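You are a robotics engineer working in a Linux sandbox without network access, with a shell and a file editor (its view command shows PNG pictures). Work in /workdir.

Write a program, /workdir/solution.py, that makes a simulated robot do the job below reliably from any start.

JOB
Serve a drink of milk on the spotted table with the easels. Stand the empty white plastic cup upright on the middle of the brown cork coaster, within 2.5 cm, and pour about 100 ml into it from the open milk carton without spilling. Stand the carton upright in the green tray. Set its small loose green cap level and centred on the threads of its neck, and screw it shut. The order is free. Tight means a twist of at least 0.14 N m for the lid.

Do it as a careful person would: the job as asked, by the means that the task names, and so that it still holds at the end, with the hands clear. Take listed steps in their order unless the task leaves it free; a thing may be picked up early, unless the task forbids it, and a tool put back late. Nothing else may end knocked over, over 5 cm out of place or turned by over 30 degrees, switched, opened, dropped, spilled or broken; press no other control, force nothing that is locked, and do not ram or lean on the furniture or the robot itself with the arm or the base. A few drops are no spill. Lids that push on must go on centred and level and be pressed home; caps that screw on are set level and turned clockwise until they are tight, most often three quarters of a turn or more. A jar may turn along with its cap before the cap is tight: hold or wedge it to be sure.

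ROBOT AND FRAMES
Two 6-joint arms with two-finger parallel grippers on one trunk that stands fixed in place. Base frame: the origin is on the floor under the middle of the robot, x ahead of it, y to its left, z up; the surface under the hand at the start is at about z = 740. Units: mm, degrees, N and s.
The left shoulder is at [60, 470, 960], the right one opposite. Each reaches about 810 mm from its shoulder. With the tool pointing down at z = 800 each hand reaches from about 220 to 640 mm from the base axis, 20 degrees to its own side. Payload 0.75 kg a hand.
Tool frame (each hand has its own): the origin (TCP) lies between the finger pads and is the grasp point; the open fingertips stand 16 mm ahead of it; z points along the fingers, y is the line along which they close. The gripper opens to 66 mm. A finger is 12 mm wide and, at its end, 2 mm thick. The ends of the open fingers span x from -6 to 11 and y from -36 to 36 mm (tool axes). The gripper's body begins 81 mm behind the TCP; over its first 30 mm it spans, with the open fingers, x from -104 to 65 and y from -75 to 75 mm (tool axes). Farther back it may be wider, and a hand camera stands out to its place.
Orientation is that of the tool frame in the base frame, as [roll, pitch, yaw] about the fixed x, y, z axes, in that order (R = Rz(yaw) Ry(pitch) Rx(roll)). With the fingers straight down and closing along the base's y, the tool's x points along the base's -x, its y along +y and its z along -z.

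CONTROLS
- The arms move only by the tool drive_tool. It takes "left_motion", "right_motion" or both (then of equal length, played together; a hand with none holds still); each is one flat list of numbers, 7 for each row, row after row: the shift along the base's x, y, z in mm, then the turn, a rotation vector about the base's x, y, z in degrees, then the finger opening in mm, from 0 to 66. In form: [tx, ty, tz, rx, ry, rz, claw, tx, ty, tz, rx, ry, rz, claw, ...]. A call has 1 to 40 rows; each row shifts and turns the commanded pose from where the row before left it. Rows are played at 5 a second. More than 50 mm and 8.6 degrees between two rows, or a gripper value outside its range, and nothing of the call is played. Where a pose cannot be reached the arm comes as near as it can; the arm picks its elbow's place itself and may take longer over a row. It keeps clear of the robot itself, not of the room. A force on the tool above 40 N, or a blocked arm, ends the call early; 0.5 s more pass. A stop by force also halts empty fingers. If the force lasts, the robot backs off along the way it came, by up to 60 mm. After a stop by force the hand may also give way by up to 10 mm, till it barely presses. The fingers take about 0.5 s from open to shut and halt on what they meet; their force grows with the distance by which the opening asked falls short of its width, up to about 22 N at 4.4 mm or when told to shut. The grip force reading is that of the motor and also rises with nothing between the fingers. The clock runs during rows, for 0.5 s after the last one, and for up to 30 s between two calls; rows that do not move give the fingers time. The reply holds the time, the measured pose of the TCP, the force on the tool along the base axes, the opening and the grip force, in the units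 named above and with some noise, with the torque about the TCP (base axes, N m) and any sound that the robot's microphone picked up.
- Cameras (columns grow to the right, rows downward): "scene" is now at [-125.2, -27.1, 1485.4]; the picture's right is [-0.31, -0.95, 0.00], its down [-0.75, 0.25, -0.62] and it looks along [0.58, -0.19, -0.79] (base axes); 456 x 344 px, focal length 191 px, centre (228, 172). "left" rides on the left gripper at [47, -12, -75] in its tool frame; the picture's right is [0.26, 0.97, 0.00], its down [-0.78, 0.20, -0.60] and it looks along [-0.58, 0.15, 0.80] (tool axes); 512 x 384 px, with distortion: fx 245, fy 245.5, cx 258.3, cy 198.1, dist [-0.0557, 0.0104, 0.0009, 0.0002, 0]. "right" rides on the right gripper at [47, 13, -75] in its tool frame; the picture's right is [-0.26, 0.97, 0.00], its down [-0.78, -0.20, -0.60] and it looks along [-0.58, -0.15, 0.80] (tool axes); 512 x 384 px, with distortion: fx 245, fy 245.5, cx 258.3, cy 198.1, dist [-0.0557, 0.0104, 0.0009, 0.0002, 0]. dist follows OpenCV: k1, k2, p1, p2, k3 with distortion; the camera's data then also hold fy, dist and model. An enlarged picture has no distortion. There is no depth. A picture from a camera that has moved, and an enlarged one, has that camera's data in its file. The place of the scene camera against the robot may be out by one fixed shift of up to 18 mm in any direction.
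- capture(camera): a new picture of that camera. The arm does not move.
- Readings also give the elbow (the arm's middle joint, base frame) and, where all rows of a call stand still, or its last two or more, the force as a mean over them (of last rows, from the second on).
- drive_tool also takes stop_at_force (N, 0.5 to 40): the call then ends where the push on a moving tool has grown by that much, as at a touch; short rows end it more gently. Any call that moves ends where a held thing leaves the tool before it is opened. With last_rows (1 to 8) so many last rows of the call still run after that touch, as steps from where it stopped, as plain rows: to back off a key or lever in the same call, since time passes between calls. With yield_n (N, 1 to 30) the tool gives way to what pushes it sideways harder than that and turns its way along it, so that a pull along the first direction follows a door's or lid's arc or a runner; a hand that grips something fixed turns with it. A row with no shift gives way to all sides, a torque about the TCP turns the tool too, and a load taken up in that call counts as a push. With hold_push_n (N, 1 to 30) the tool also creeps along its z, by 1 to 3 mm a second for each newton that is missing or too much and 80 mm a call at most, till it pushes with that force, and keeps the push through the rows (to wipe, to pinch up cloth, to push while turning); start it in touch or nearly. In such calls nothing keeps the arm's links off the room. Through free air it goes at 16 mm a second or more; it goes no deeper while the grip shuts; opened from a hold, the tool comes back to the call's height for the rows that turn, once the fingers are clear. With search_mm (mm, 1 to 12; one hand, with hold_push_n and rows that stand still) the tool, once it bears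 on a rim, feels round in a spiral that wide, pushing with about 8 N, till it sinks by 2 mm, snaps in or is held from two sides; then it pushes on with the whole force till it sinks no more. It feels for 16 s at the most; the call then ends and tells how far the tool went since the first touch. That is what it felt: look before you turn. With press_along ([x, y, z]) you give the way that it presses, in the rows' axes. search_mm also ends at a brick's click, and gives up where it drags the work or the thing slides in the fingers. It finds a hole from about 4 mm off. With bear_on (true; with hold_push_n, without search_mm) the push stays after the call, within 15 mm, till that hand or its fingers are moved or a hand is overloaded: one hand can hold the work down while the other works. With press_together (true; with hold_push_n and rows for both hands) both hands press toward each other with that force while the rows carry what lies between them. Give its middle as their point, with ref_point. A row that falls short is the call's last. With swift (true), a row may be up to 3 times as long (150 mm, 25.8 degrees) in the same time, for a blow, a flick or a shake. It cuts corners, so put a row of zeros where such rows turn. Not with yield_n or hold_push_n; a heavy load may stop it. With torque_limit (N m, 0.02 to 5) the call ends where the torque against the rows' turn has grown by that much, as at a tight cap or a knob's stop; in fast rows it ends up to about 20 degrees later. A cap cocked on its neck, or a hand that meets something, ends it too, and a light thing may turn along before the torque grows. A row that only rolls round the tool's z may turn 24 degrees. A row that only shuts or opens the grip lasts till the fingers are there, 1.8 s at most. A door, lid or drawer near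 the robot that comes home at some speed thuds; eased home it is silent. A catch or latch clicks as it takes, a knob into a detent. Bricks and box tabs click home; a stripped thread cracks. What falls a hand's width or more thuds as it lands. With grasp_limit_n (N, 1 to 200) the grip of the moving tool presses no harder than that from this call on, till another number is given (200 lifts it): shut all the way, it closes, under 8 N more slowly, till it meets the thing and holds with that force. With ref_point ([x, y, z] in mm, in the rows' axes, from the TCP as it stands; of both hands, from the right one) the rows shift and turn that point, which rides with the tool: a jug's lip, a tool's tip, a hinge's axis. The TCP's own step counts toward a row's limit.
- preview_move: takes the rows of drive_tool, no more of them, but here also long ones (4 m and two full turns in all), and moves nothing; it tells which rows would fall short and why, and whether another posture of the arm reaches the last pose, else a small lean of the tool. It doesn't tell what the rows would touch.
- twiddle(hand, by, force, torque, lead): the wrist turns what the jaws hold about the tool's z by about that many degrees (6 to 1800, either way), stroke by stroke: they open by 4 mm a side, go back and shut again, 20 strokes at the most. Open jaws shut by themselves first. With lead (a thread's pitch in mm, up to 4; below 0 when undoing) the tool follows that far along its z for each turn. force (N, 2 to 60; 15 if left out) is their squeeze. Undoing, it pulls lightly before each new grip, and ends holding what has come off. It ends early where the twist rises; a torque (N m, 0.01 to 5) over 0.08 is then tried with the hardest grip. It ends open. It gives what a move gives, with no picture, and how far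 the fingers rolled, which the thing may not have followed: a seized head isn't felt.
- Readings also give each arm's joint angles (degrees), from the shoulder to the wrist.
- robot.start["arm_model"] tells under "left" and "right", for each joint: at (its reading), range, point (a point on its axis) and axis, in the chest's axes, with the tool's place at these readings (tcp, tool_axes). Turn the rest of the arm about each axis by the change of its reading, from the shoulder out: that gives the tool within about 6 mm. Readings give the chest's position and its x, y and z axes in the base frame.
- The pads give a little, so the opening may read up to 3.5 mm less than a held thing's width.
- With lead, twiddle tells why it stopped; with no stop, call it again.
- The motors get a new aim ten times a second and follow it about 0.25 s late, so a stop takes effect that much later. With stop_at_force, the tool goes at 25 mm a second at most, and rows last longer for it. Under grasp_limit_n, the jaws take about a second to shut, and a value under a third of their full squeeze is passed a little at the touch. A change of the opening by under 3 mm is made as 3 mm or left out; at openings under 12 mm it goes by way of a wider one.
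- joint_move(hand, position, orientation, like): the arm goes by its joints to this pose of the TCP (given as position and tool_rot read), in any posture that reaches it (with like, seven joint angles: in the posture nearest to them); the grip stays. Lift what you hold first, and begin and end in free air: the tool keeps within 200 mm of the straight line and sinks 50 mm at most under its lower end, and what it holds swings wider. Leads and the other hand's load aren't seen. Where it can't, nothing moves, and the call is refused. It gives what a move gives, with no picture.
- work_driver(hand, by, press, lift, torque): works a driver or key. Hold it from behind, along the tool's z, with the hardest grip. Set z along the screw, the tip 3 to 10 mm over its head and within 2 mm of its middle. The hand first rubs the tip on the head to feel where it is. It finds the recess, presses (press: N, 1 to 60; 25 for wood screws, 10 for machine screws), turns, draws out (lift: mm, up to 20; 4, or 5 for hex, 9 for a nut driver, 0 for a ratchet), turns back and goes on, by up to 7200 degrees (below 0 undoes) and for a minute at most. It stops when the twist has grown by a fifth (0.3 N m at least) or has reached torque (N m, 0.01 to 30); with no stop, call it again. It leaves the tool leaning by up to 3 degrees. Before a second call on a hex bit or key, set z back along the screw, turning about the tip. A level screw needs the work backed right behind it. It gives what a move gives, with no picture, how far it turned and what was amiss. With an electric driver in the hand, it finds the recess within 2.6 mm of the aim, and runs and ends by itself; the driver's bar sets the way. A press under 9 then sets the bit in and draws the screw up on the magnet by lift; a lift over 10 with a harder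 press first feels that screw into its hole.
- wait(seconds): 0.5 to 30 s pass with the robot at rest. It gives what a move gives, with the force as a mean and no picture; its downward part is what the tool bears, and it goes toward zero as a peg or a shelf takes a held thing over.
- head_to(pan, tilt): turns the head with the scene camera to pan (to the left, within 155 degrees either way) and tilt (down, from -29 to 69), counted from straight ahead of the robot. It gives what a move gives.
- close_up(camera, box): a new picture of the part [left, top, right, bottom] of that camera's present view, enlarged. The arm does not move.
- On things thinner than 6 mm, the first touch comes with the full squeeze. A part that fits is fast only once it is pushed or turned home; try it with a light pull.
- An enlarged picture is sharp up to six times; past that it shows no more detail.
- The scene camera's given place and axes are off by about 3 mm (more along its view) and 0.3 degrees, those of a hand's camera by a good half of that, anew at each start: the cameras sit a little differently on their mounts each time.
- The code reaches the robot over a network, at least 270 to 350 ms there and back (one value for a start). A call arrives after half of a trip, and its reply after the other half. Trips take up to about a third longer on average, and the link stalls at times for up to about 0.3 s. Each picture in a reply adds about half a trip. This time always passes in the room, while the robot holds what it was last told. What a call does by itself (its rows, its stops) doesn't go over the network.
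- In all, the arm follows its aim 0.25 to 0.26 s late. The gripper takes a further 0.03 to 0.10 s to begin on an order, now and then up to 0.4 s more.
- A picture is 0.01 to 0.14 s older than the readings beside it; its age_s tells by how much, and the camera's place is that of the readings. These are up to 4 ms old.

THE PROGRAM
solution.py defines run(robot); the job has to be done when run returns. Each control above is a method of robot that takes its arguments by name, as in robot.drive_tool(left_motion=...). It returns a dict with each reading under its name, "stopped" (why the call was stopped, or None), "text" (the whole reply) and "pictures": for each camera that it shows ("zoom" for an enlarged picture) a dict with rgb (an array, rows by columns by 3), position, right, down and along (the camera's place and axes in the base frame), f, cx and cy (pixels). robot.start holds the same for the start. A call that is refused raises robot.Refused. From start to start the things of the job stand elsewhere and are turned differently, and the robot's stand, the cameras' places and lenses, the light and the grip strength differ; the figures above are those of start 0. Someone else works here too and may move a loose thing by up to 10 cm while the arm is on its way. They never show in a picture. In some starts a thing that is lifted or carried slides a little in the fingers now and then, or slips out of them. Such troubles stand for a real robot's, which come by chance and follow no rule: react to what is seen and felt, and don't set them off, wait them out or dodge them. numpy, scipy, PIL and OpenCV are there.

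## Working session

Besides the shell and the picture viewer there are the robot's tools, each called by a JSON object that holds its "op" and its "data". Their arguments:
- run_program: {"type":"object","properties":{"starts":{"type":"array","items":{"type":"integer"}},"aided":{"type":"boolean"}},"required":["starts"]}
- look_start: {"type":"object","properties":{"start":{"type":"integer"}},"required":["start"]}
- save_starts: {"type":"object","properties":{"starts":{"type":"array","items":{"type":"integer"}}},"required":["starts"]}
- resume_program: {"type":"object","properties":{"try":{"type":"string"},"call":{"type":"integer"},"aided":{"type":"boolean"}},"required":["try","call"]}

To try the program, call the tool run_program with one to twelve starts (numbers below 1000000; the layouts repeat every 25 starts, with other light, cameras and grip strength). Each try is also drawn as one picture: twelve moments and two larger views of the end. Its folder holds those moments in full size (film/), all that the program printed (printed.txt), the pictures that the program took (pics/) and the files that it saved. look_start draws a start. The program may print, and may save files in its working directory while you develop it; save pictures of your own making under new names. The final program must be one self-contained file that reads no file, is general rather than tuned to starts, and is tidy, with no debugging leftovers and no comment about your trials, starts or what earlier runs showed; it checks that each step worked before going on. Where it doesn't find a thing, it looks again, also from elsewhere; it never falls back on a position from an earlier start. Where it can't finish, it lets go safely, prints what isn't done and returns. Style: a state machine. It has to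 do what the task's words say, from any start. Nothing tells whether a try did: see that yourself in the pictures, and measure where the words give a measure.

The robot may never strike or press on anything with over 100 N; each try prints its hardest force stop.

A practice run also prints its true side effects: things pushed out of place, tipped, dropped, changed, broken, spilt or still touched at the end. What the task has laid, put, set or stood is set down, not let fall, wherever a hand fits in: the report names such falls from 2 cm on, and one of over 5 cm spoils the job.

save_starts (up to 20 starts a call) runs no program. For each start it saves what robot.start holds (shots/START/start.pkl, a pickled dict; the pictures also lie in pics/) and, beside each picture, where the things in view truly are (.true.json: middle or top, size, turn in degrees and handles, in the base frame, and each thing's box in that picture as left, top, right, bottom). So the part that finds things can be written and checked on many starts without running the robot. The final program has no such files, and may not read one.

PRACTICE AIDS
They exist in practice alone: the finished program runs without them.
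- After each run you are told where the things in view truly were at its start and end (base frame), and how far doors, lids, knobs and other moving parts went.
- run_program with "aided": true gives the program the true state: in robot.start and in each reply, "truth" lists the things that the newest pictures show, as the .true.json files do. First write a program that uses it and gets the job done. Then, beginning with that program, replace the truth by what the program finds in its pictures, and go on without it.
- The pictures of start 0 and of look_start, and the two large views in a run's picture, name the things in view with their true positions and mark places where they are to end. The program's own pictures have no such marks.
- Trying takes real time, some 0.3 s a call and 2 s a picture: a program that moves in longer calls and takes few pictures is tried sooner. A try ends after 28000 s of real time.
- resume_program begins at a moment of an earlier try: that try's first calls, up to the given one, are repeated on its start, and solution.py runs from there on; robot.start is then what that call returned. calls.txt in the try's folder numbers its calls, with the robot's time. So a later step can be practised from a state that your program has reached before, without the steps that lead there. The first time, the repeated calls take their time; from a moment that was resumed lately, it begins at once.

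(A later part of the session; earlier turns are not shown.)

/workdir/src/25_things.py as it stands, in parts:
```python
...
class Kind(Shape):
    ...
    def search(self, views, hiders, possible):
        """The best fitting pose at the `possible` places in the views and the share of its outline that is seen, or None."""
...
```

{"op": "run_program", "data": {"starts": [2015,2010,2013,2022,2000,2002,2003,2005,2007,2009,2011,2023]}}

```text
start 2015: the program ran to its end; ended at 653 s after 415 calls; force stops 0; side effects: none; picture: runs/055_start2015/film.png
truly, at the start (base frame, mm): plastic cup middle [620.0, -177.0, 782.0], turned 68.0 degrees; cork coaster back middle [515.0, -148.0, 742.0], turned 164.0 degrees; long life milk carton middle [574.0, -33.0, 842.0], turned 142.0 degrees; finished tray top [508.0, 149.0, 744.0], turned 88.0 degrees; coloured pencil middle [428.0, -249.0, 744.0], turned -160.0 degrees; finished work tray middle [508.0, 149.0, 752.0], turned 88.0 degrees; lid middle [450.0, 270.0, 745.0], turned -180.0 degrees; pencil sketch middle [555.0, -125.0, 740.0], its own corners [[546.0, 57.0, 740.0], [381.0, -73.0, 740.0], [564.0, -307.0, 741.0], [729.0, -177.0, 740.0]], 100% lying open; far table easel board middle [693.0, -472.0, 909.0], turned to 56.2 degrees (shut 20.0, open 80.0); blank canvas middle [704.0, -482.0, 952.0], turned -90.0 degrees; near table easel board middle [723.0, 278.0, 909.0], turned to 56.2 degrees (shut 20.0, open 80.0); flower painting middle [689.0, 328.0, 885.0], turned -90.0 degrees
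truly, at the end (base frame, mm): plastic cup middle [517.0, -144.0, 786.0], turned 74.0 degrees; cork coaster back middle [514.0, -149.0, 742.0], turned 164.0 degrees; long life milk carton middle [475.0, 140.0, 845.0], turned -105.0 degrees; lid middle [475.0, 140.0, 945.0], turned -174.0 degrees; pencil sketch middle [515.0, -585.0, 740.0], its own corners [[615.0, -485.0, 740.0], [405.0, -496.0, 740.0], [415.0, -685.0, 740.0], [625.0, -674.0, 740.0]], 100% lying open
truly, parts that move: far table easel board turns from 20 (shut) to 80 (open) degrees: 56.2 at the start, 56.2 to 56.2 on the way, 56.2 at the end; near table easel board turns from 20 (shut) to 80 (open) degrees: 56.2 at the start, 56.2 to 56.2 on the way, 56.2 at the end; far table easel stay turns from -45 (shut) to 60 (open) degrees: 0.2 at the start, 0.2 to 0.2 on the way, 0.2 at the end
pour h90 s90 m7
seat_cap: no free way for the cap
Done: 103 ml served, carton shut and in the tray.
calls 415 t 650.5 cpu 79

start 2010: the program ran to its end; ended at 1170 s after 801 calls; force stops 0; side effects: none; picture: runs/055_start2010/film.png
truly, at the start (base frame, mm): plastic cup middle [537.0, -93.0, 782.0], turned -178.0 degrees; cork coaster back middle [388.0, -150.0, 742.0], turned 1.0 degrees; long life milk carton middle [323.0, -31.0, 842.0], turned -81.0 degrees; finished tray top [340.0, 140.0, 744.0], turned -90.0 degrees; finished work tray middle [340.0, 140.0, 752.0], turned -90.0 degrees; near table easel board middle [573.0, 278.0, 909.0], turned to 56.2 degrees (shut 20.0, open 80.0); pencil sketch middle [405.0, -125.0, 740.0], its own corners [[396.0, 56.0, 740.0], [231.0, -73.0, 740.0], [414.0, -307.0, 741.0], [579.0, -178.0, 740.0]], 100% lying open; coloured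 pencil middle [278.0, -249.0, 744.0], turned -160.0 degrees; flower painting middle [540.0, 328.0, 885.0], turned -90.0 degrees; lid middle [300.0, 270.0, 745.0], turned 180.0 degrees; far table easel board middle [543.0, -472.0, 909.0], turned to 56.2 degrees (shut 20.0, open 80.0); blank canvas middle [553.0, -482.0, 952.0], turned -90.0 degrees
truly, at the end (base frame, mm): plastic cup middle [384.0, -128.0, 782.0], turned -179.0 degrees; cork coaster back middle [389.0, -150.0, 743.0], turned 12.0 degrees; long life milk carton middle [261.0, 117.0, 845.0], turned -90.0 degrees; blank canvas middle [553.0, -482.0, 952.0], turned -90.0 degrees; far table easel board middle [543.0, -472.0, 909.0], turned to 56.2 degrees (shut 20.0, open 80.0); pencil sketch middle [365.0, -585.0, 740.0], its own corners [[465.0, -485.0, 740.0], [255.0, -496.0, 740.0], [265.0, -685.0, 740.0], [475.0, -675.0, 740.0]], 100% lying open; lid middle [303.0, 268.0, 745.0], turned -178.0 degrees; flower painting middle [540.0, 328.0, 885.0], turned -90.0 degrees; near table easel board middle [573.0, 278.0, 909.0], turned to 56.2 degrees (shut 20.0, open 80.0); finished work tray middle [321.0, 135.0, 752.0], turned -90.0 degrees
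truly, parts that move: near table easel board turns from 20 (shut) to 80 (open) degrees: 56.2 at the start, 56.2 to 56.2 on the way, 56.2 at the end; far table easel board turns from 20 (shut) to 80 (open) degrees: 56.2 at the start, 56.2 to 56.2 on the way, 56.2 at the end; near table easel stay turns from -45 (shut) to 60 (open) degrees: 0.2 at the start, 0.2 to 0.2 on the way, 0.2 at the end
pour: the carton did not come up with the hand
pour: the cup has left its place
pour h170 s75 m8
survey: the carton can't be found
survey: the carton can't be found
survey: the carton can't be found
survey: the carton can't be found
survey: the carton can't be found
Not done: the carton is not in the tray; the cap is not screwed on
calls 801 t 1170.2 cpu 132

start 2013: the program ran to its end; ended at 669 s after 399 calls; force stops 0; side effects: none; picture: runs/055_start2013/film.png
truly, at the start (base frame, mm): plastic cup middle [573.0, -285.0, 782.0], turned 32.0 degrees; cork coaster back middle [316.0, -196.0, 742.0], turned 25.0 degrees; long life milk carton middle [487.0, -122.0, 842.0], turned 107.0 degrees; finished tray top [340.0, 40.0, 744.0], turned -90.0 degrees; finished work tray middle [340.0, 40.0, 752.0], turned -90.0 degrees; lid middle [300.0, 170.0, 745.0], turned 180.0 degrees; near table easel board middle [573.0, 178.0, 909.0], turned to 56.2 degrees (shut 20.0, open 80.0); pencil sketch middle [405.0, -225.0, 740.0], its own corners [[396.0, -44.0, 740.0], [231.0, -173.0, 740.0], [414.0, -407.0, 741.0], [579.0, -278.0, 740.0]], 100% lying open; flower painting middle [540.0, 228.0, 885.0], turned -90.0 degrees; coloured pencil middle [278.0, -349.0, 744.0], turned -160.0 degrees; blank canvas middle [553.0, -582.0, 952.0], turned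 -90.0 degrees; far table easel board middle [543.0, -572.0, 909.0], turned to 56.2 degrees (shut 20.0, open 80.0)
truly, at the end (base frame, mm): plastic cup middle [309.0, -198.0, 786.0], turned 29.0 degrees; cork coaster back middle [311.0, -199.0, 742.0], turned 27.0 degrees; long life milk carton middle [350.0, 47.0, 845.0], turned 105.0 degrees; finished tray top [340.0, 40.0, 744.0], turned -90.0 degrees; blank canvas middle [553.0, -582.0, 952.0], turned -90.0 degrees; far table easel board middle [543.0, -572.0, 909.0], turned to 56.2 degrees (shut 20.0, open 80.0); pencil sketch middle [365.0, -685.0, 740.0], its own corners [[465.0, -585.0, 740.0], [255.0, -596.0, 740.0], [265.0, -785.0, 740.0], [474.0, -775.0, 740.0]], 100% lying open; lid middle [350.0, 47.0, 945.0], turned -177.0 degrees; coloured pencil middle [278.0, -349.0, 744.0], turned -160.0 degrees; flower painting middle [540.0, 228.0, 885.0], turned -90.0 degrees; near table easel board middle [573.0, 178.0, 909.0], turned to 56.2 degrees (shut 20.0, open 80.0)
truly, parts that move: near table easel board turns from 20 (shut) to 80 (open) degrees: 56.2 at the start, 56.2 to 56.2 on the way, 56.2 at the end; far table easel board turns from 20 (shut) to 80 (open) degrees: 56.2 at the start, 56.2 to 56.2 on the way, 56.2 at the end; far table easel stay turns from -45 (shut) to 60 (open) degrees: 0.2 at the start, 0.2 to 0.2 on the way, 0.2 at the end; near table easel stay turns from -45 (shut) to 60 (open) degrees: 0.2 at the start, 0.2 to 0.2 on the way, 0.2 at the end
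pour h190 s90 m23
Done: 95 ml served, carton shut and in the tray.
calls 399 t 666.0 cpu 70

start 2022: the program ran to its end; ended at 605 s after 379 calls; force stops 0; side effects: none; picture: runs/055_start2022/film.png
truly, at the start (base frame, mm): plastic cup middle [525.0, -258.0, 782.0], turned -86.0 degrees; cork coaster back middle [419.0, -217.0, 742.0], turned -13.0 degrees; long life milk carton middle [266.0, -157.0, 842.0], turned 117.0 degrees; finished tray top [340.0, 40.0, 744.0], turned -90.0 degrees; finished work tray middle [340.0, 40.0, 752.0], turned -90.0 degrees; lid middle [300.0, 170.0, 745.0], turned 180.0 degrees; near table easel board middle [573.0, 178.0, 909.0], turned to 56.2 degrees (shut 20.0, open 80.0); flower painting middle [540.0, 228.0, 885.0], turned -90.0 degrees; pencil sketch middle [405.0, -225.0, 740.0], its own corners [[396.0, -44.0, 740.0], [231.0, -173.0, 740.0], [414.0, -407.0, 741.0], [579.0, -278.0, 740.0]], 100% lying open; coloured pencil middle [278.0, -349.0, 744.0], turned -160.0 degrees
truly, at the end (base frame, mm): plastic cup middle [419.0, -218.0, 786.0], turned -91.0 degrees; cork coaster back middle [418.0, -216.0, 742.0], turned -12.0 degrees; long life milk carton middle [325.0, 25.0, 845.0], turned 75.0 degrees; blank canvas middle [553.0, -582.0, 952.0], turned -90.0 degrees; far table easel board middle [543.0, -572.0, 909.0], turned to 56.2 degrees (shut 20.0, open 80.0); pencil sketch middle [365.0, -685.0, 740.0], its own corners [[465.0, -585.0, 740.0], [255.0, -596.0, 740.0], [265.0, -785.0, 740.0], [474.0, -775.0, 740.0]], 100% lying open; coloured pencil middle [278.0, -349.0, 744.0], turned -160.0 degrees; flower painting middle [540.0, 228.0, 885.0], turned -90.0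 degrees; lid middle [325.0, 25.0, 945.0], turned -154.0 degrees
truly, parts that move: near table easel board turns from 20 (shut) to 80 (open) degrees: 56.2 at the start, 56.2 to 56.2 on the way, 56.2 at the end; far table easel board turns from 20 (shut) to 80 (open) degrees: 56.2 at the start, 56.2 to 56.2 on the way, 56.2 at the end; far table easel stay turns from -45 (shut) to 60 (open) degrees: 0.2 at the start, 0.2 to 0.2 on the way, 0.2 at the end; near table easel stay turns from -45 (shut) to 60 (open) degrees: 0.2 at the start, 0.2 to 0.2 on the way, 0.2 at the end
pour h80 s75 m10
Done: 99 ml served, carton shut and in the tray.
calls 379 t 601.7 cpu 69

start 2000: the program ran to its end; ended at 590 s after 359 calls; force stops 0; side effects: none; picture: runs/055_start2000/film.png
truly, at the start (base frame, mm): plastic cup middle [535.0, -242.0, 782.0], turned 17.0 degrees; cork coaster back middle [247.0, -226.0, 742.0], turned 144.0 degrees; long life milk carton middle [414.0, -154.0, 842.0], turned 52.0 degrees; finished tray top [340.0, 40.0, 744.0], turned -90.0 degrees; finished work tray middle [340.0, 40.0, 752.0], turned -90.0 degrees; lid middle [300.0, 170.0, 745.0], turned -180.0 degrees; near table easel board middle [573.0, 178.0, 909.0], turned to 56.2 degrees (shut 20.0, open 80.0); flower painting middle [539.0, 228.0, 885.0], turned -90.0 degrees; pencil sketch middle [405.0, -225.0, 740.0], its own corners [[396.0, -43.0, 740.0], [231.0, -173.0, 740.0], [414.0, -407.0, 741.0], [579.0, -277.0, 740.0]], 100% lying open; coloured pencil middle [278.0, -349.0, 744.0], turned -160.0 degrees; blank canvas middle [554.0, -582.0, 952.0], turned -90.0 degrees; far table easel board middle [543.0, -572.0, 909.0], turned to 56.2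 degrees (shut 20.0, open 80.0)
truly, at the end (base frame, mm): plastic cup middle [254.0, -222.0, 786.0], turned 41.0 degrees; cork coaster back middle [247.0, -226.0, 742.0], turned 144.0 degrees; long life milk carton middle [348.0, 42.0, 845.0], turned 89.0 degrees; finished tray top [340.0, 40.0, 744.0], turned -90.0 degrees; blank canvas middle [553.0, -582.0, 952.0], turned -90.0 degrees; far table easel board middle [543.0, -572.0, 909.0], turned to 56.2 degrees (shut 20.0, open 80.0); pencil sketch middle [365.0, -685.0, 740.0], its own corners [[465.0, -585.0, 740.0], [255.0, -596.0, 740.0], [265.0, -785.0, 740.0], [475.0, -774.0, 740.0]], 100% lying open; coloured pencil middle [278.0, -349.0, 744.0], turned -160.0 degrees; flower painting middle [539.0, 228.0, 885.0], turned -90.0 degrees; lid middle [348.0, 42.0, 945.0], turned -155.0 degrees; near table easel board middle [573.0, 178.0, 909.0], turned to 56.2 degrees (shut 20.0, open 80.0)
truly, parts that move: near table easel board turns from 20 (shut) to 80 (open) degrees: 56.2 at the start, 56.2 to 56.2 on the way, 56.2 at the end; far table easel board turns from 20 (shut) to 80 (open) degrees: 56.2 at the start, 56.2 to 56.2 on the way, 56.2 at the end; far table easel stay turns from -45 (shut) to 60 (open) degrees: 0.2 at the start, 0.2 to 0.2 on the way, 0.2 at the end; near table easel stay turns from -45 (shut) to 60 (open) degrees: 0.2 at the start, 0.2 to 0.2 on the way, 0.2 at the end
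pour h180 s90 m23
Done: 102 ml served, carton shut and in the tray.
calls 359 t 587.0 cpu 55

start 2002: the program ran to its end; ended at 544 s after 350 calls; force stops 0; side effects: none; picture: runs/055_start2002/film.png
truly, at the start (base frame, mm): plastic cup middle [406.0, -167.0, 782.0], turned -30.0 degrees; cork coaster back middle [261.0, -182.0, 742.0], turned 92.0 degrees; long life milk carton middle [323.0, -52.0, 842.0], turned -14.0 degrees; finished tray top [340.0, 90.0, 744.0], turned -90.0 degrees; near table easel board middle [573.0, 228.0, 909.0], turned to 56.2 degrees (shut 20.0, open 80.0); finished work tray middle [340.0, 90.0, 752.0], turned -90.0 degrees; flower painting middle [539.0, 278.0, 885.0], turned -90.0 degrees; pencil sketch middle [405.0, -175.0, 740.0], its own corners [[396.0, 7.0, 740.0], [231.0, -123.0, 740.0], [414.0, -357.0, 741.0], [579.0, -227.0, 740.0]], 100% lying open; lid middle [300.0, 220.0, 745.0], turned -180.0 degrees; coloured pencil middle [278.0, -299.0, 744.0], turned -160.0 degrees; far table easel board middle [543.0, -522.0, 909.0], turned to 56.2 degrees (shut 20.0, open 80.0); blank canvas middle [554.0, -532.0, 952.0], turned -90.0 degrees
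truly, at the end (base frame, mm): plastic cup middle [259.0, -195.0, 786.0], turned 14.0 degrees; cork coaster back middle [261.0, -182.0, 742.0], turned 92.0 degrees; long life milk carton middle [323.0, 89.0, 845.0], turned 43.0 degrees; blank canvas middle [553.0, -532.0, 952.0], turned -90.0 degrees; far table easel board middle [543.0, -522.0, 909.0], turned to 56.2 degrees (shut 20.0, open 80.0); lid middle [323.0, 89.0, 945.0], turned -153.0 degrees; pencil sketch middle [365.0, -635.0, 740.0], its own corners [[465.0, -535.0, 740.0], [255.0, -546.0, 740.0], [265.0, -735.0, 740.0], [475.0, -724.0, 740.0]], 100% lying open; flower painting middle [539.0, 278.0, 885.0], turned -90.0 degrees; near table easel board middle [573.0, 228.0, 909.0], turned to 56.2 degrees (shut 20.0, open 80.0); coloured pencil middle [278.0, -299.0, 744.0], turned -160.0 degrees
truly, parts that move: near table easel board turns from 20 (shut) to 80 (open) degrees: 56.2 at the start, 56.2 to 56.2 on the way, 56.2 at the end; far table easel board turns from 20 (shut) to 80 (open) degrees: 56.2 at the start, 56.2 to 56.2 on the way, 56.2 at the end; far table easel stay turns from -45 (shut) to 60 (open) degrees: 0.2 at the start, 0.2 to 0.2 on the way, 0.2 at the end; near table easel stay turns from -45 (shut) to 60 (open) degrees: 0.2 at the start, 0.2 to 0.2 on the way, 0.2 at the end
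pour h190 s90 m20
Done: 93 ml served, carton shut and in the tray.
calls 350 t 541.5 cpu 52

start 2003: the program ran to its end; ended at 676 s after 420 calls; force stops 0; side effects: none; picture: runs/055_start2003/film.png
truly, at the start (base frame, mm): plastic cup middle [519.0, -115.0, 782.0], turned 115.0 degrees; cork coaster back middle [404.0, -236.0, 742.0], turned 168.0 degrees; long life milk carton middle [296.0, -140.0, 842.0], turned -45.0 degrees; finished tray top [336.0, 45.0, 744.0], turned 87.0 degrees; finished work tray middle [336.0, 45.0, 752.0], turned 87.0 degrees; lid middle [350.0, 170.0, 745.0], turned 180.0 degrees; coloured pencil middle [328.0, -349.0, 744.0], turned -160.0 degrees; pencil sketch middle [455.0, -225.0, 740.0], its own corners [[446.0, -44.0, 740.0], [281.0, -173.0, 740.0], [464.0, -407.0, 741.0], [629.0, -278.0, 740.0]], 100% lying open; near table easel board middle [623.0, 178.0, 909.0], turned to 56.2 degrees (shut 20.0, open 80.0); flower painting middle [590.0, 228.0, 885.0], turned -90.0 degrees; blank canvas middle [603.0, -582.0, 952.0], turned -90.0 degrees
truly, at the end (base frame, mm): plastic cup middle [413.0, -232.0, 786.0], turned 124.0 degrees; cork coaster back middle [406.0, -235.0, 742.0], turned 169.0 degrees; long life milk carton middle [318.0, 36.0, 845.0], turned -105.0 degrees; blank canvas middle [603.0, -582.0, 952.0], turned -90.0 degrees; far table easel board middle [593.0, -572.0, 909.0], turned to 56.2 degrees (shut 20.0, open 80.0); pencil sketch middle [415.0, -685.0, 740.0], its own corners [[515.0, -585.0, 740.0], [305.0, -596.0, 740.0], [315.0, -785.0, 740.0], [524.0, -775.0, 740.0]], 100% lying open; coloured pencil middle [328.0, -349.0, 744.0], turned -160.0 degrees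; lid middle [318.0, 36.0, 945.0], turned -151.0 degrees; flower painting middle [590.0, 228.0, 885.0], turned -90.0 degrees
truly, parts that move: near table easel board turns from 20 (shut) to 80 (open) degrees: 56.2 at the start, 56.2 to 56.2 on the way, 56.2 at the end; far table easel board turns from 20 (shut) to 80 (open) degrees: 56.2 at the start, 56.2 to 56.2 on the way, 56.2 at the end; far table easel stay turns from -45 (shut) to 60 (open) degrees: 0.2 at the start, 0.2 to 0.2 on the way, 0.2 at the end; near table easel stay turns from -45 (shut) to 60 (open) degrees: 0.2 at the start, 0.2 to 0.2 on the way, 0.2 at the end
pour: the carton did not come up with the hand
pour h90 s75 m25
Done: 94 ml served, carton shut and in the tray.
calls 420 t 672.5 cpu 63

start 2005: the program ran to its end; ended at 540 s after 358 calls; force stops 0; side effects: none; picture: runs/055_start2005/film.png
truly, at the start (base frame, mm): plastic cup middle [478.0, -186.0, 782.0], turned -51.0 degrees; cork coaster back middle [253.0, -240.0, 742.0], turned -71.0 degrees; long life milk carton middle [324.0, -129.0, 842.0], turned 4.0 degrees; finished tray top [290.0, 40.0, 744.0], turned -90.0 degrees; finished work tray middle [290.0, 40.0, 752.0], turned -90.0 degrees; near table easel board middle [523.0, 178.0, 909.0], turned to 56.2 degrees (shut 20.0, open 80.0); flower painting middle [489.0, 228.0, 885.0], turned -90.0 degrees; lid middle [250.0, 170.0, 745.0], turned -180.0 degrees; blank canvas middle [504.0, -582.0, 952.0], turned -90.0 degrees; pencil sketch middle [355.0, -225.0, 740.0], its own corners [[346.0, -43.0, 740.0], [181.0, -173.0, 740.0], [364.0, -407.0, 741.0], [529.0, -277.0, 740.0]], 100% lying open; far table easel board middle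 [493.0, -572.0, 909.0], turned to 56.2 degrees (shut 20.0, open 80.0); coloured pencil middle [228.0, -349.0, 744.0], turned -160.0 degrees
truly, at the end (base frame, mm): plastic cup middle [251.0, -240.0, 786.0], turned -14.0 degrees; cork coaster back middle [253.0, -240.0, 742.0], turned -72.0 degrees; long life milk carton middle [274.0, 29.0, 845.0], turned -76.0 degrees; blank canvas middle [504.0, -582.0, 952.0], turned -90.0 degrees; far table easel board middle [493.0, -572.0, 909.0], turned to 56.2 degrees (shut 20.0, open 80.0); pencil sketch middle [315.0, -685.0, 740.0], its own corners [[415.0, -585.0, 740.0], [205.0, -596.0, 740.0], [215.0, -785.0, 740.0], [425.0, -774.0, 740.0]], 100% lying open; flower painting middle [489.0, 228.0, 885.0], turned -90.0 degrees; lid middle [274.0, 29.0, 945.0], turned -35.0 degrees; coloured pencil middle [228.0, -349.0, 744.0], turned -160.0 degrees; near table easel board middle [523.0, 178.0, 909.0], turned to 56.2 degrees (shut 20.0, open 80.0)
truly, parts that move: near table easel board turns from 20 (shut) to 80 (open) degrees: 56.2 at the start, 56.2 to 56.2 on the way, 56.2 at the end; far table easel board turns from 20 (shut) to 80 (open) degrees: 56.2 at the start, 56.2 to 56.2 on the way, 56.2 at the end; far table easel stay turns from -45 (shut) to 60 (open) degrees: 0.2 at the start, 0.2 to 0.2 on the way, 0.2 at the end; near table easel stay turns from -45 (shut) to 60 (open) degrees: 0.2 at the start, 0.2 to 0.2 on the way, 0.2 at the end
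pour h180 s75 m25
Done: 99 ml served, carton shut and in the tray.
calls 358 t 537.3 cpu 63

start 2007: the program ran to its end; ended at 522 s after 335 calls; force stops 0; side effects: none; picture: runs/055_start2007/film.png
truly, at the start (base frame, mm): plastic cup middle [435.0, -205.0, 782.0], turned 101.0 degrees; cork coaster back middle [316.0, -247.0, 742.0], turned 7.0 degrees; long life milk carton middle [301.0, -107.0, 842.0], turned 36.0 degrees; finished tray top [340.0, 40.0, 744.0], turned -90.0 degrees; finished work tray middle [340.0, 40.0, 752.0], turned -90.0 degrees; lid middle [300.0, 170.0, 745.0], turned -180.0 degrees; coloured pencil middle [278.0, -349.0, 744.0], turned -160.0 degrees; pencil sketch middle [405.0, -225.0, 740.0], its own corners [[396.0, -43.0, 740.0], [231.0, -173.0, 741.0], [414.0, -407.0, 741.0], [579.0, -277.0, 740.0]], 100% lying open; near table easel board middle [573.0, 178.0, 909.0], turned to 56.2 degrees (shut 20.0, open 80.0); flower painting middle [539.0, 228.0, 885.0], turned -90.0 degrees; blank canvas middle [554.0, -582.0, 952.0], turned -90.0 degrees; far table easel board middle [543.0, -572.0, 909.0], turned to 56.2 degrees (shut 20.0, open 80.0)
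truly, at the end (base frame, mm): plastic cup middle [318.0, -250.0, 786.0], turned 96.0 degrees; cork coaster back middle [316.0, -248.0, 742.0], turned 8.0 degrees; long life milk carton middle [328.0, 46.0, 845.0], turned -76.0 degrees; blank canvas middle [553.0, -582.0, 952.0], turned -90.0 degrees; far table easel board middle [543.0, -572.0, 909.0], turned to 56.2 degrees (shut 20.0, open 80.0); pencil sketch middle [365.0, -685.0, 740.0], its own corners [[465.0, -585.0, 740.0], [255.0, -596.0, 740.0], [265.0, -785.0, 740.0], [475.0, -774.0, 740.0]], 100% lying open; coloured pencil middle [278.0, -349.0, 744.0], turned -160.0 degrees; lid middle [328.0, 46.0, 945.0], turned -153.0 degrees; flower painting middle [539.0, 228.0, 885.0], turned -90.0 degrees
truly, parts that move: near table easel board turns from 20 (shut) to 80 (open) degrees: 56.2 at the start, 56.2 to 56.2 on the way, 56.2 at the end; far table easel board turns from 20 (shut) to 80 (open) degrees: 56.2 at the start, 56.2 to 56.2 on the way, 56.2 at the end; far table easel stay turns from -45 (shut) to 60 (open) degrees: 0.2 at the start, 0.2 to 0.2 on the way, 0.2 at the end; near table easel stay turns from -45 (shut) to 60 (open) degrees: 0.2 at the start, 0.2 to 0.2 on the way, 0.2 at the end
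pour h70 s-60 m16
Done: 95 ml served, carton shut and in the tray.
calls 335 t 519.3 cpu 54

start 2009: the program ran to its end; ended at 555 s after 355 calls; force stops 0; side effects: none; picture: runs/055_start2009/film.png
truly, at the start (base frame, mm): plastic cup middle [598.0, -145.0, 782.0], turned -171.0 degrees; cork coaster back middle [446.0, -158.0, 742.0], turned 1.0 degrees; long life milk carton middle [355.0, -45.0, 842.0], turned -123.0 degrees; finished tray top [440.0, 140.0, 744.0], turned -90.0 degrees; finished work tray middle [440.0, 140.0, 752.0], turned -90.0 degrees; lid middle [400.0, 270.0, 745.0], turned -180.0 degrees; paint palette middle [450.0, -850.0, 745.0], turned -168.0 degrees; pencil sketch middle [465.0, -585.0, 740.0], its own corners [[565.0, -485.0, 740.0], [355.0, -496.0, 740.0], [365.0, -685.0, 740.0], [575.0, -674.0, 740.0]], 100% lying open; near table easel board middle [673.0, 278.0, 909.0], turned to 56.2 degrees (shut 20.0, open 80.0); flower painting middle [639.0, 328.0, 885.0], turned -90.0 degrees; pencil sketch middle [505.0, -125.0, 740.0], its own corners [[496.0, 57.0, 740.0], [331.0, -73.0, 740.0], [514.0, -307.0, 741.0], [679.0, -177.0, 740.0]], 100% lying open; blank canvas middle [654.0, -482.0, 952.0], turned -90.0 degrees; far table easel board middle [643.0, -472.0, 909.0], turned to 56.2 degrees (shut 20.0, open 80.0)
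truly, at the end (base frame, mm): plastic cup middle [455.0, -158.0, 786.0], turned -171.0 degrees; cork coaster back middle [448.0, -160.0, 742.0], turned 3.0 degrees; long life milk carton middle [409.0, 137.0, 845.0], turned -106.0 degrees; lid middle [409.0, 137.0, 945.0], turned -154.0 degrees; pencil sketch middle [465.0, -585.0, 740.0], its own corners [[565.0, -485.0, 740.0], [355.0, -496.0, 740.0], [365.0, -685.0, 740.0], [575.0, -674.0, 740.0]], 100% lying open; blank canvas middle [653.0, -482.0, 952.0], turned -90.0 degrees
truly, parts that move: near table easel board turns from 20 (shut) to 80 (open) degrees: 56.2 at the start, 56.2 to 56.2 on the way, 56.2 at the end; far table easel board turns from 20 (shut) to 80 (open) degrees: 56.2 at the start, 56.2 to 56.2 on the way, 56.2 at the end; far table easel stay turns from -45 (shut) to 60 (open) degrees: 0.2 at the start, 0.2 to 0.2 on the way, 0.2 at the end
pour h90 s90 m25
Done: 95 ml served, carton shut and in the tray.
calls 355 t 552.3 cpu 61

start 2011: the program ran to its end; ended at 569 s after 349 calls; force stops 0; side effects: none; picture: runs/055_start2011/film.png
truly, at the start (base frame, mm): plastic cup middle [542.0, -144.0, 782.0], turned 52.0 degrees; cork coaster back middle [410.0, -270.0, 742.0], turned 180.0 degrees; long life milk carton middle [303.0, -174.0, 842.0], turned 8.0 degrees; finished tray top [390.0, 40.0, 744.0], turned -90.0 degrees; finished work tray middle [390.0, 40.0, 752.0], turned -90.0 degrees; coloured pencil middle [328.0, -349.0, 744.0], turned -160.0 degrees; lid middle [350.0, 170.0, 745.0], turned -180.0 degrees; pencil sketch middle [455.0, -225.0, 740.0], its own corners [[446.0, -43.0, 740.0], [281.0, -173.0, 740.0], [464.0, -407.0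, 741.0], [629.0, -277.0, 740.0]], 100% lying open; near table easel board middle [623.0, 178.0, 909.0], turned to 56.2 degrees (shut 20.0, open 80.0); flower painting middle [589.0, 228.0, 885.0], turned -90.0 degrees
truly, at the end (base frame, mm): plastic cup middle [406.0, -266.0, 786.0], turned 59.0 degrees; cork coaster back middle [407.0, -271.0, 742.0], turned -178.0 degrees; long life milk carton middle [358.0, 40.0, 845.0], turned -105.0 degrees; blank canvas middle [603.0, -582.0, 952.0], turned -90.0 degrees; far table easel board middle [593.0, -572.0, 909.0], turned to 56.2 degrees (shut 20.0, open 80.0); pencil sketch middle [415.0, -685.0, 740.0], its own corners [[515.0, -585.0, 740.0], [305.0, -596.0, 740.0], [315.0, -785.0, 740.0], [525.0, -774.0, 740.0]], 100% lying open; lid middle [358.0, 40.0, 945.0], turned -154.0 degrees; coloured pencil middle [328.0, -349.0, 744.0], turned -160.0 degrees; flower painting middle [589.0, 228.0, 885.0], turned -90.0 degrees
truly, parts that move: near table easel board turns from 20 (shut) to 80 (open) degrees: 56.2 at the start, 56.2 to 56.2 on the way, 56.2 at the end; far table easel board turns from 20 (shut) to 80 (open) degrees: 56.2 at the start, 56.2 to 56.2 on the way, 56.2 at the end; near table easel stay turns from -45 (shut) to 60 (open) degrees: 0.2 at the start, 0.2 to 0.2 on the way, 0.2 at the end; far table easel stay turns from -45 (shut) to 60 (open) degrees: 0.2 at the start, 0.2 to 0.2 on the way, 0.2 at the end
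pour h90 s75 m25
Done: 94 ml served, carton shut and in the tray.
calls 349 t 565.8 cpu 52

start 2023: the program ran to its end; ended at 497 s after 298 calls; force stops 0; side effects: none; picture: runs/055_start2023/film.png
truly, at the start (base frame, mm): plastic cup middle [548.0, -175.0, 782.0], turned 19.0 degrees; cork coaster back middle [354.0, -143.0, 742.0], turned 96.0 degrees; long life milk carton middle [515.0, -13.0, 842.0], turned 12.0 degrees; finished tray top [390.0, 140.0, 744.0], turned -90.0 degrees; finished work tray middle [390.0, 140.0, 752.0], turned -90.0 degrees; coloured pencil middle [328.0, -249.0, 744.0], turned -160.0 degrees; pencil sketch middle [455.0, -125.0, 740.0], its own corners [[446.0, 56.0, 740.0], [281.0, -73.0, 740.0], [464.0, -307.0, 741.0], [629.0, -178.0, 740.0]], 100% lying open; lid middle [350.0, 270.0, 745.0], turned 180.0 degrees; near table easel board middle [623.0, 278.0, 909.0], turned to 56.2 degrees (shut 20.0, open 80.0); flower painting middle [590.0, 328.0, 885.0], turned -90.0 degrees; blank canvas middle [603.0, -482.0, 952.0], turned -90.0 degrees; far table easel board middle [593.0, -472.0, 909.0], turned to 56.2 degrees (shut 20.0, open 80.0)
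truly, at the end (base frame, mm): plastic cup middle [356.0, -138.0, 786.0], turned 28.0 degrees; cork coaster back middle [355.0, -140.0, 742.0], turned 96.0 degrees; long life milk carton middle [393.0, 148.0, 845.0], turned 75.0 degrees; lid middle [393.0, 148.0, 945.0], turned -153.0 degrees; pencil sketch middle [415.0, -585.0, 740.0], its own corners [[515.0, -485.0, 740.0], [305.0, -496.0, 740.0], [315.0, -685.0, 740.0], [525.0, -675.0, 740.0]], 100% lying open; blank canvas middle [603.0, -482.0, 952.0], turned -90.0 degrees; far table easel board middle [593.0, -472.0, 909.0], turned to 56.2 degrees (shut 20.0, open 80.0); flower painting middle [590.0, 328.0, 885.0], turned -90.0 degrees; near table easel board middle [623.0, 278.0, 909.0], turned to 56.2 degrees (shut 20.0, open 80.0)
truly, parts that move: near table easel board turns from 20 (shut) to 80 (open) degrees: 56.2 at the start, 56.2 to 56.2 on the way, 56.2 at the end; far table easel board turns from 20 (shut) to 80 (open) degrees: 56.2 at the start, 56.2 to 56.2 on the way, 56.2 at the end; far table easel stay turns from -45 (shut) to 60 (open) degrees: 0.2 at the start, 0.2 to 0.2 on the way, 0.2 at the end
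pour h180 s75 m25
Done: 93 ml served, carton shut and in the tray.
calls 298 t 493.4 cpu 73
```

```bash
cd /workdir; cat > tools/jl.py <<'E'
import re,glob,sys,numpy as np
for f in sorted(glob.glob(f'/workdir/runs/{sys.argv[1]}*_start*/debug.txt')):
    rows=[];d=None
    for l in open(f):
        m=re.search(r'cup sh ([\d.]+) d \[(.*?)\]',l)
        if m: d=np.hypot(*map(float,m.group(2).split()))
        m=re.search(r'TILT (\S+) (\S+) ml (\S+) ?(S?)',l)
        if m: rows.append((float(m.group(1)),float(m.group(3)),d,m.group(4)))
    i=next((k for k,r in enumerate(rows) if r[3]),0)
    print(f.split('/')[3][9:],'onset',rows[i][0],'end',max(r[0] for r in rows),' '.join((f'{r[1]:.0f}' if r[1] else '.')+("" if r[3] else "'")+(f'*{r[2]:.1f}' if r[2]>0.35 else '') for r in rows[i:]))
E
python3 tools/jl.py 055; grep -n "==\|TROUBLE" runs/055_start2010/debug.txt | grep -v choose | head -40 | cut -c1-110
```

```text
2000 onset 93.4 end 97.6 . . . . 3 5 8 11 6 19 27 30 35 44 49 54 54' 58 62 68 73 76 80 82 85 88 93 97 102 102 101 102
2002 onset 93.8 end 98.0 . .' . . . 5 6 7 4 8 18 24 29 34 40 48 52 54 59 63 66 74 80 85 89 90 94 97 101' 93' 93' 94
2003 onset 95.0 end 100.1 . . . . . .' . . . . . . . . 27 38 43 47 50 53 56 60' 54 66 72 75 78 81 85' 89 90 91 93 97 99' 94 94 94
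2005 onset 93.8 end 98.45 . . . . 5 6 12 13 15 23 23*0.7 28*0.4 30*0.4 34 40*0.5 40 43 49*0.4 56 61 62 68 73 75 76 82 85 89 93' 94' 97' 101' 99 99 99
2007 onset 92.6 end 96.95 . . .' . . . . . 23 15 24 30 35 40 36 38' 42 56 62 53 59 76 76 79 85 88 91 94 97' 98 95' 95' 95'
2009 onset 94.2 end 98.25 . . . . . .' . . . 37 . .*0.8 .*0.4 35*0.4 52 47 52 56 61 66 70 74 78 81' 86 89 94 99 95' 95' 95'
2010 onset 94.2 end 97.95 . .' .' . . .' . . . . .' 15 18*0.4 22*1.4 30 29 35*0.4 40 43 46 49 52 56 59' 62 67 74 74' 75' 75' 74' 75' 74' 75' 73 75 74 74 74 73 74 73 73 73 73 73 73 73 73 73 73 73 73 73 73 73 73 73 73 73 73 73 74 75 73 73 73 73 73 73 73 73 73 73 73 73 73 73 73 73 73 73 73 73 73 73 73 73 73 73 73 73 73 73 73 73 73 73 73 73 73 73 73 73 73 73 73 73 73 73 73 73 73 73 73 73 73 73 73 73 73 73 73 73 73 76 73 78 79 81 84 82 86 90 93 97' 98' 95 97 97
2011 onset 94.2 end 98.25 . . . . . . . . . . . 29 32 40 62 67' 55 69 73 76 80 82 85 88 90 94 97 99 95 94 94
2013 onset 92.6 end 96.5 . .' . .*0.8 . 3' 3' 4 14 13 18 23 32 40 49 53 56 62 66 64 75' 80 86' 90 93 97 103 95 95 95
2015 onset 77.0 end 96.95 . . .' . .' .' . .' .' .' .' .' .' .' .' .' .' .' .' .' .' .' .' .' .' .' .' . . . . . . . . . . . . . . . . . . . . 62 79 80 86 89 95 98 .' 89' 94 103 91' 91' 97 108 103 103 101
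2022 onset 92.6 end 99.95 . .' .' .' .' .' .' .' .' 50 . .*0.6 . .*0.4 .*0.8 .' .' .' . . 34 34 43 45' 43' 45 46 47 49 53 59 63 64 67 69 63 74 78 80 84 86 90 90 102 99' 99 99'
2023 onset 93.4 end 97.0 . . . 9*2.1 17 20'*0.4 23 28*1.1 30 37*0.7 40*0.5 46*0.4 53*0.4 55 59 63' 69 70 74*1.5 79 84 89 91' 94 99 93 94 93
1:[0 0] == begin cpu 1
20:[13 7] == stage_carton cpu 8
38:[26 70] == set_carton cpu 38
52:[35 88] == let_go cpu 38
56:[38 95] == survey cpu 38
62:[44 100] == take_cup cpu 38
73:[54 129] == set_cup cpu 40
90:[63 145] == let_go cpu 40
94:[66 153] == survey cpu 40
101:[72 160] == take_carton cpu 41
121:[88 203] == pour cpu 51
136:[97 225] !! TROUBLE the carton did not come up with the hand
137:[97 225] == recover cpu 52
138:[99 228] == survey cpu 52
148:[109 243] == take_carton cpu 53
169:[127 284] == pour cpu 61
556:[287 460] !! TROUBLE the cup has left its place
558:[288 466] == set_carton cpu 73
576:[298 490] == let_go cpu 79
580:[301 497] == survey cpu 79
591:[313 511] == take_carton cpu 81
612:[332 557] == pour cpu 88
1319:[684 929] == take_cap cpu 103
1331:[694 948] == stand_carton cpu 104
1346:[703 958] == set_carton cpu 107
1364:[713 984] == let_go cpu 107
1368:[716 990] == survey cpu 107
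1378:[729 1024] !! TROUBLE the carton can't be found
1379:[729 1024] == recover cpu 112
1389:[735 1033] == survey cpu 112
1398:[743 1053] !! TROUBLE the carton can't be found
1399:[743 1053] == recover cpu 116
1409:[749 1061] == survey cpu 117
1417:[757 1080] !! TROUBLE the carton can't be found
1418:[757 1080] == recover cpu 120
1428:[763 1088] == survey cpu 121
1437:[771 1109] !! TROUBLE the carton can't be found
1438:[771 1109] == recover cpu 125
1448:[777 1117] == survey cpu 126
1456:[785 1137] !! TROUBLE the carton can't be found
```

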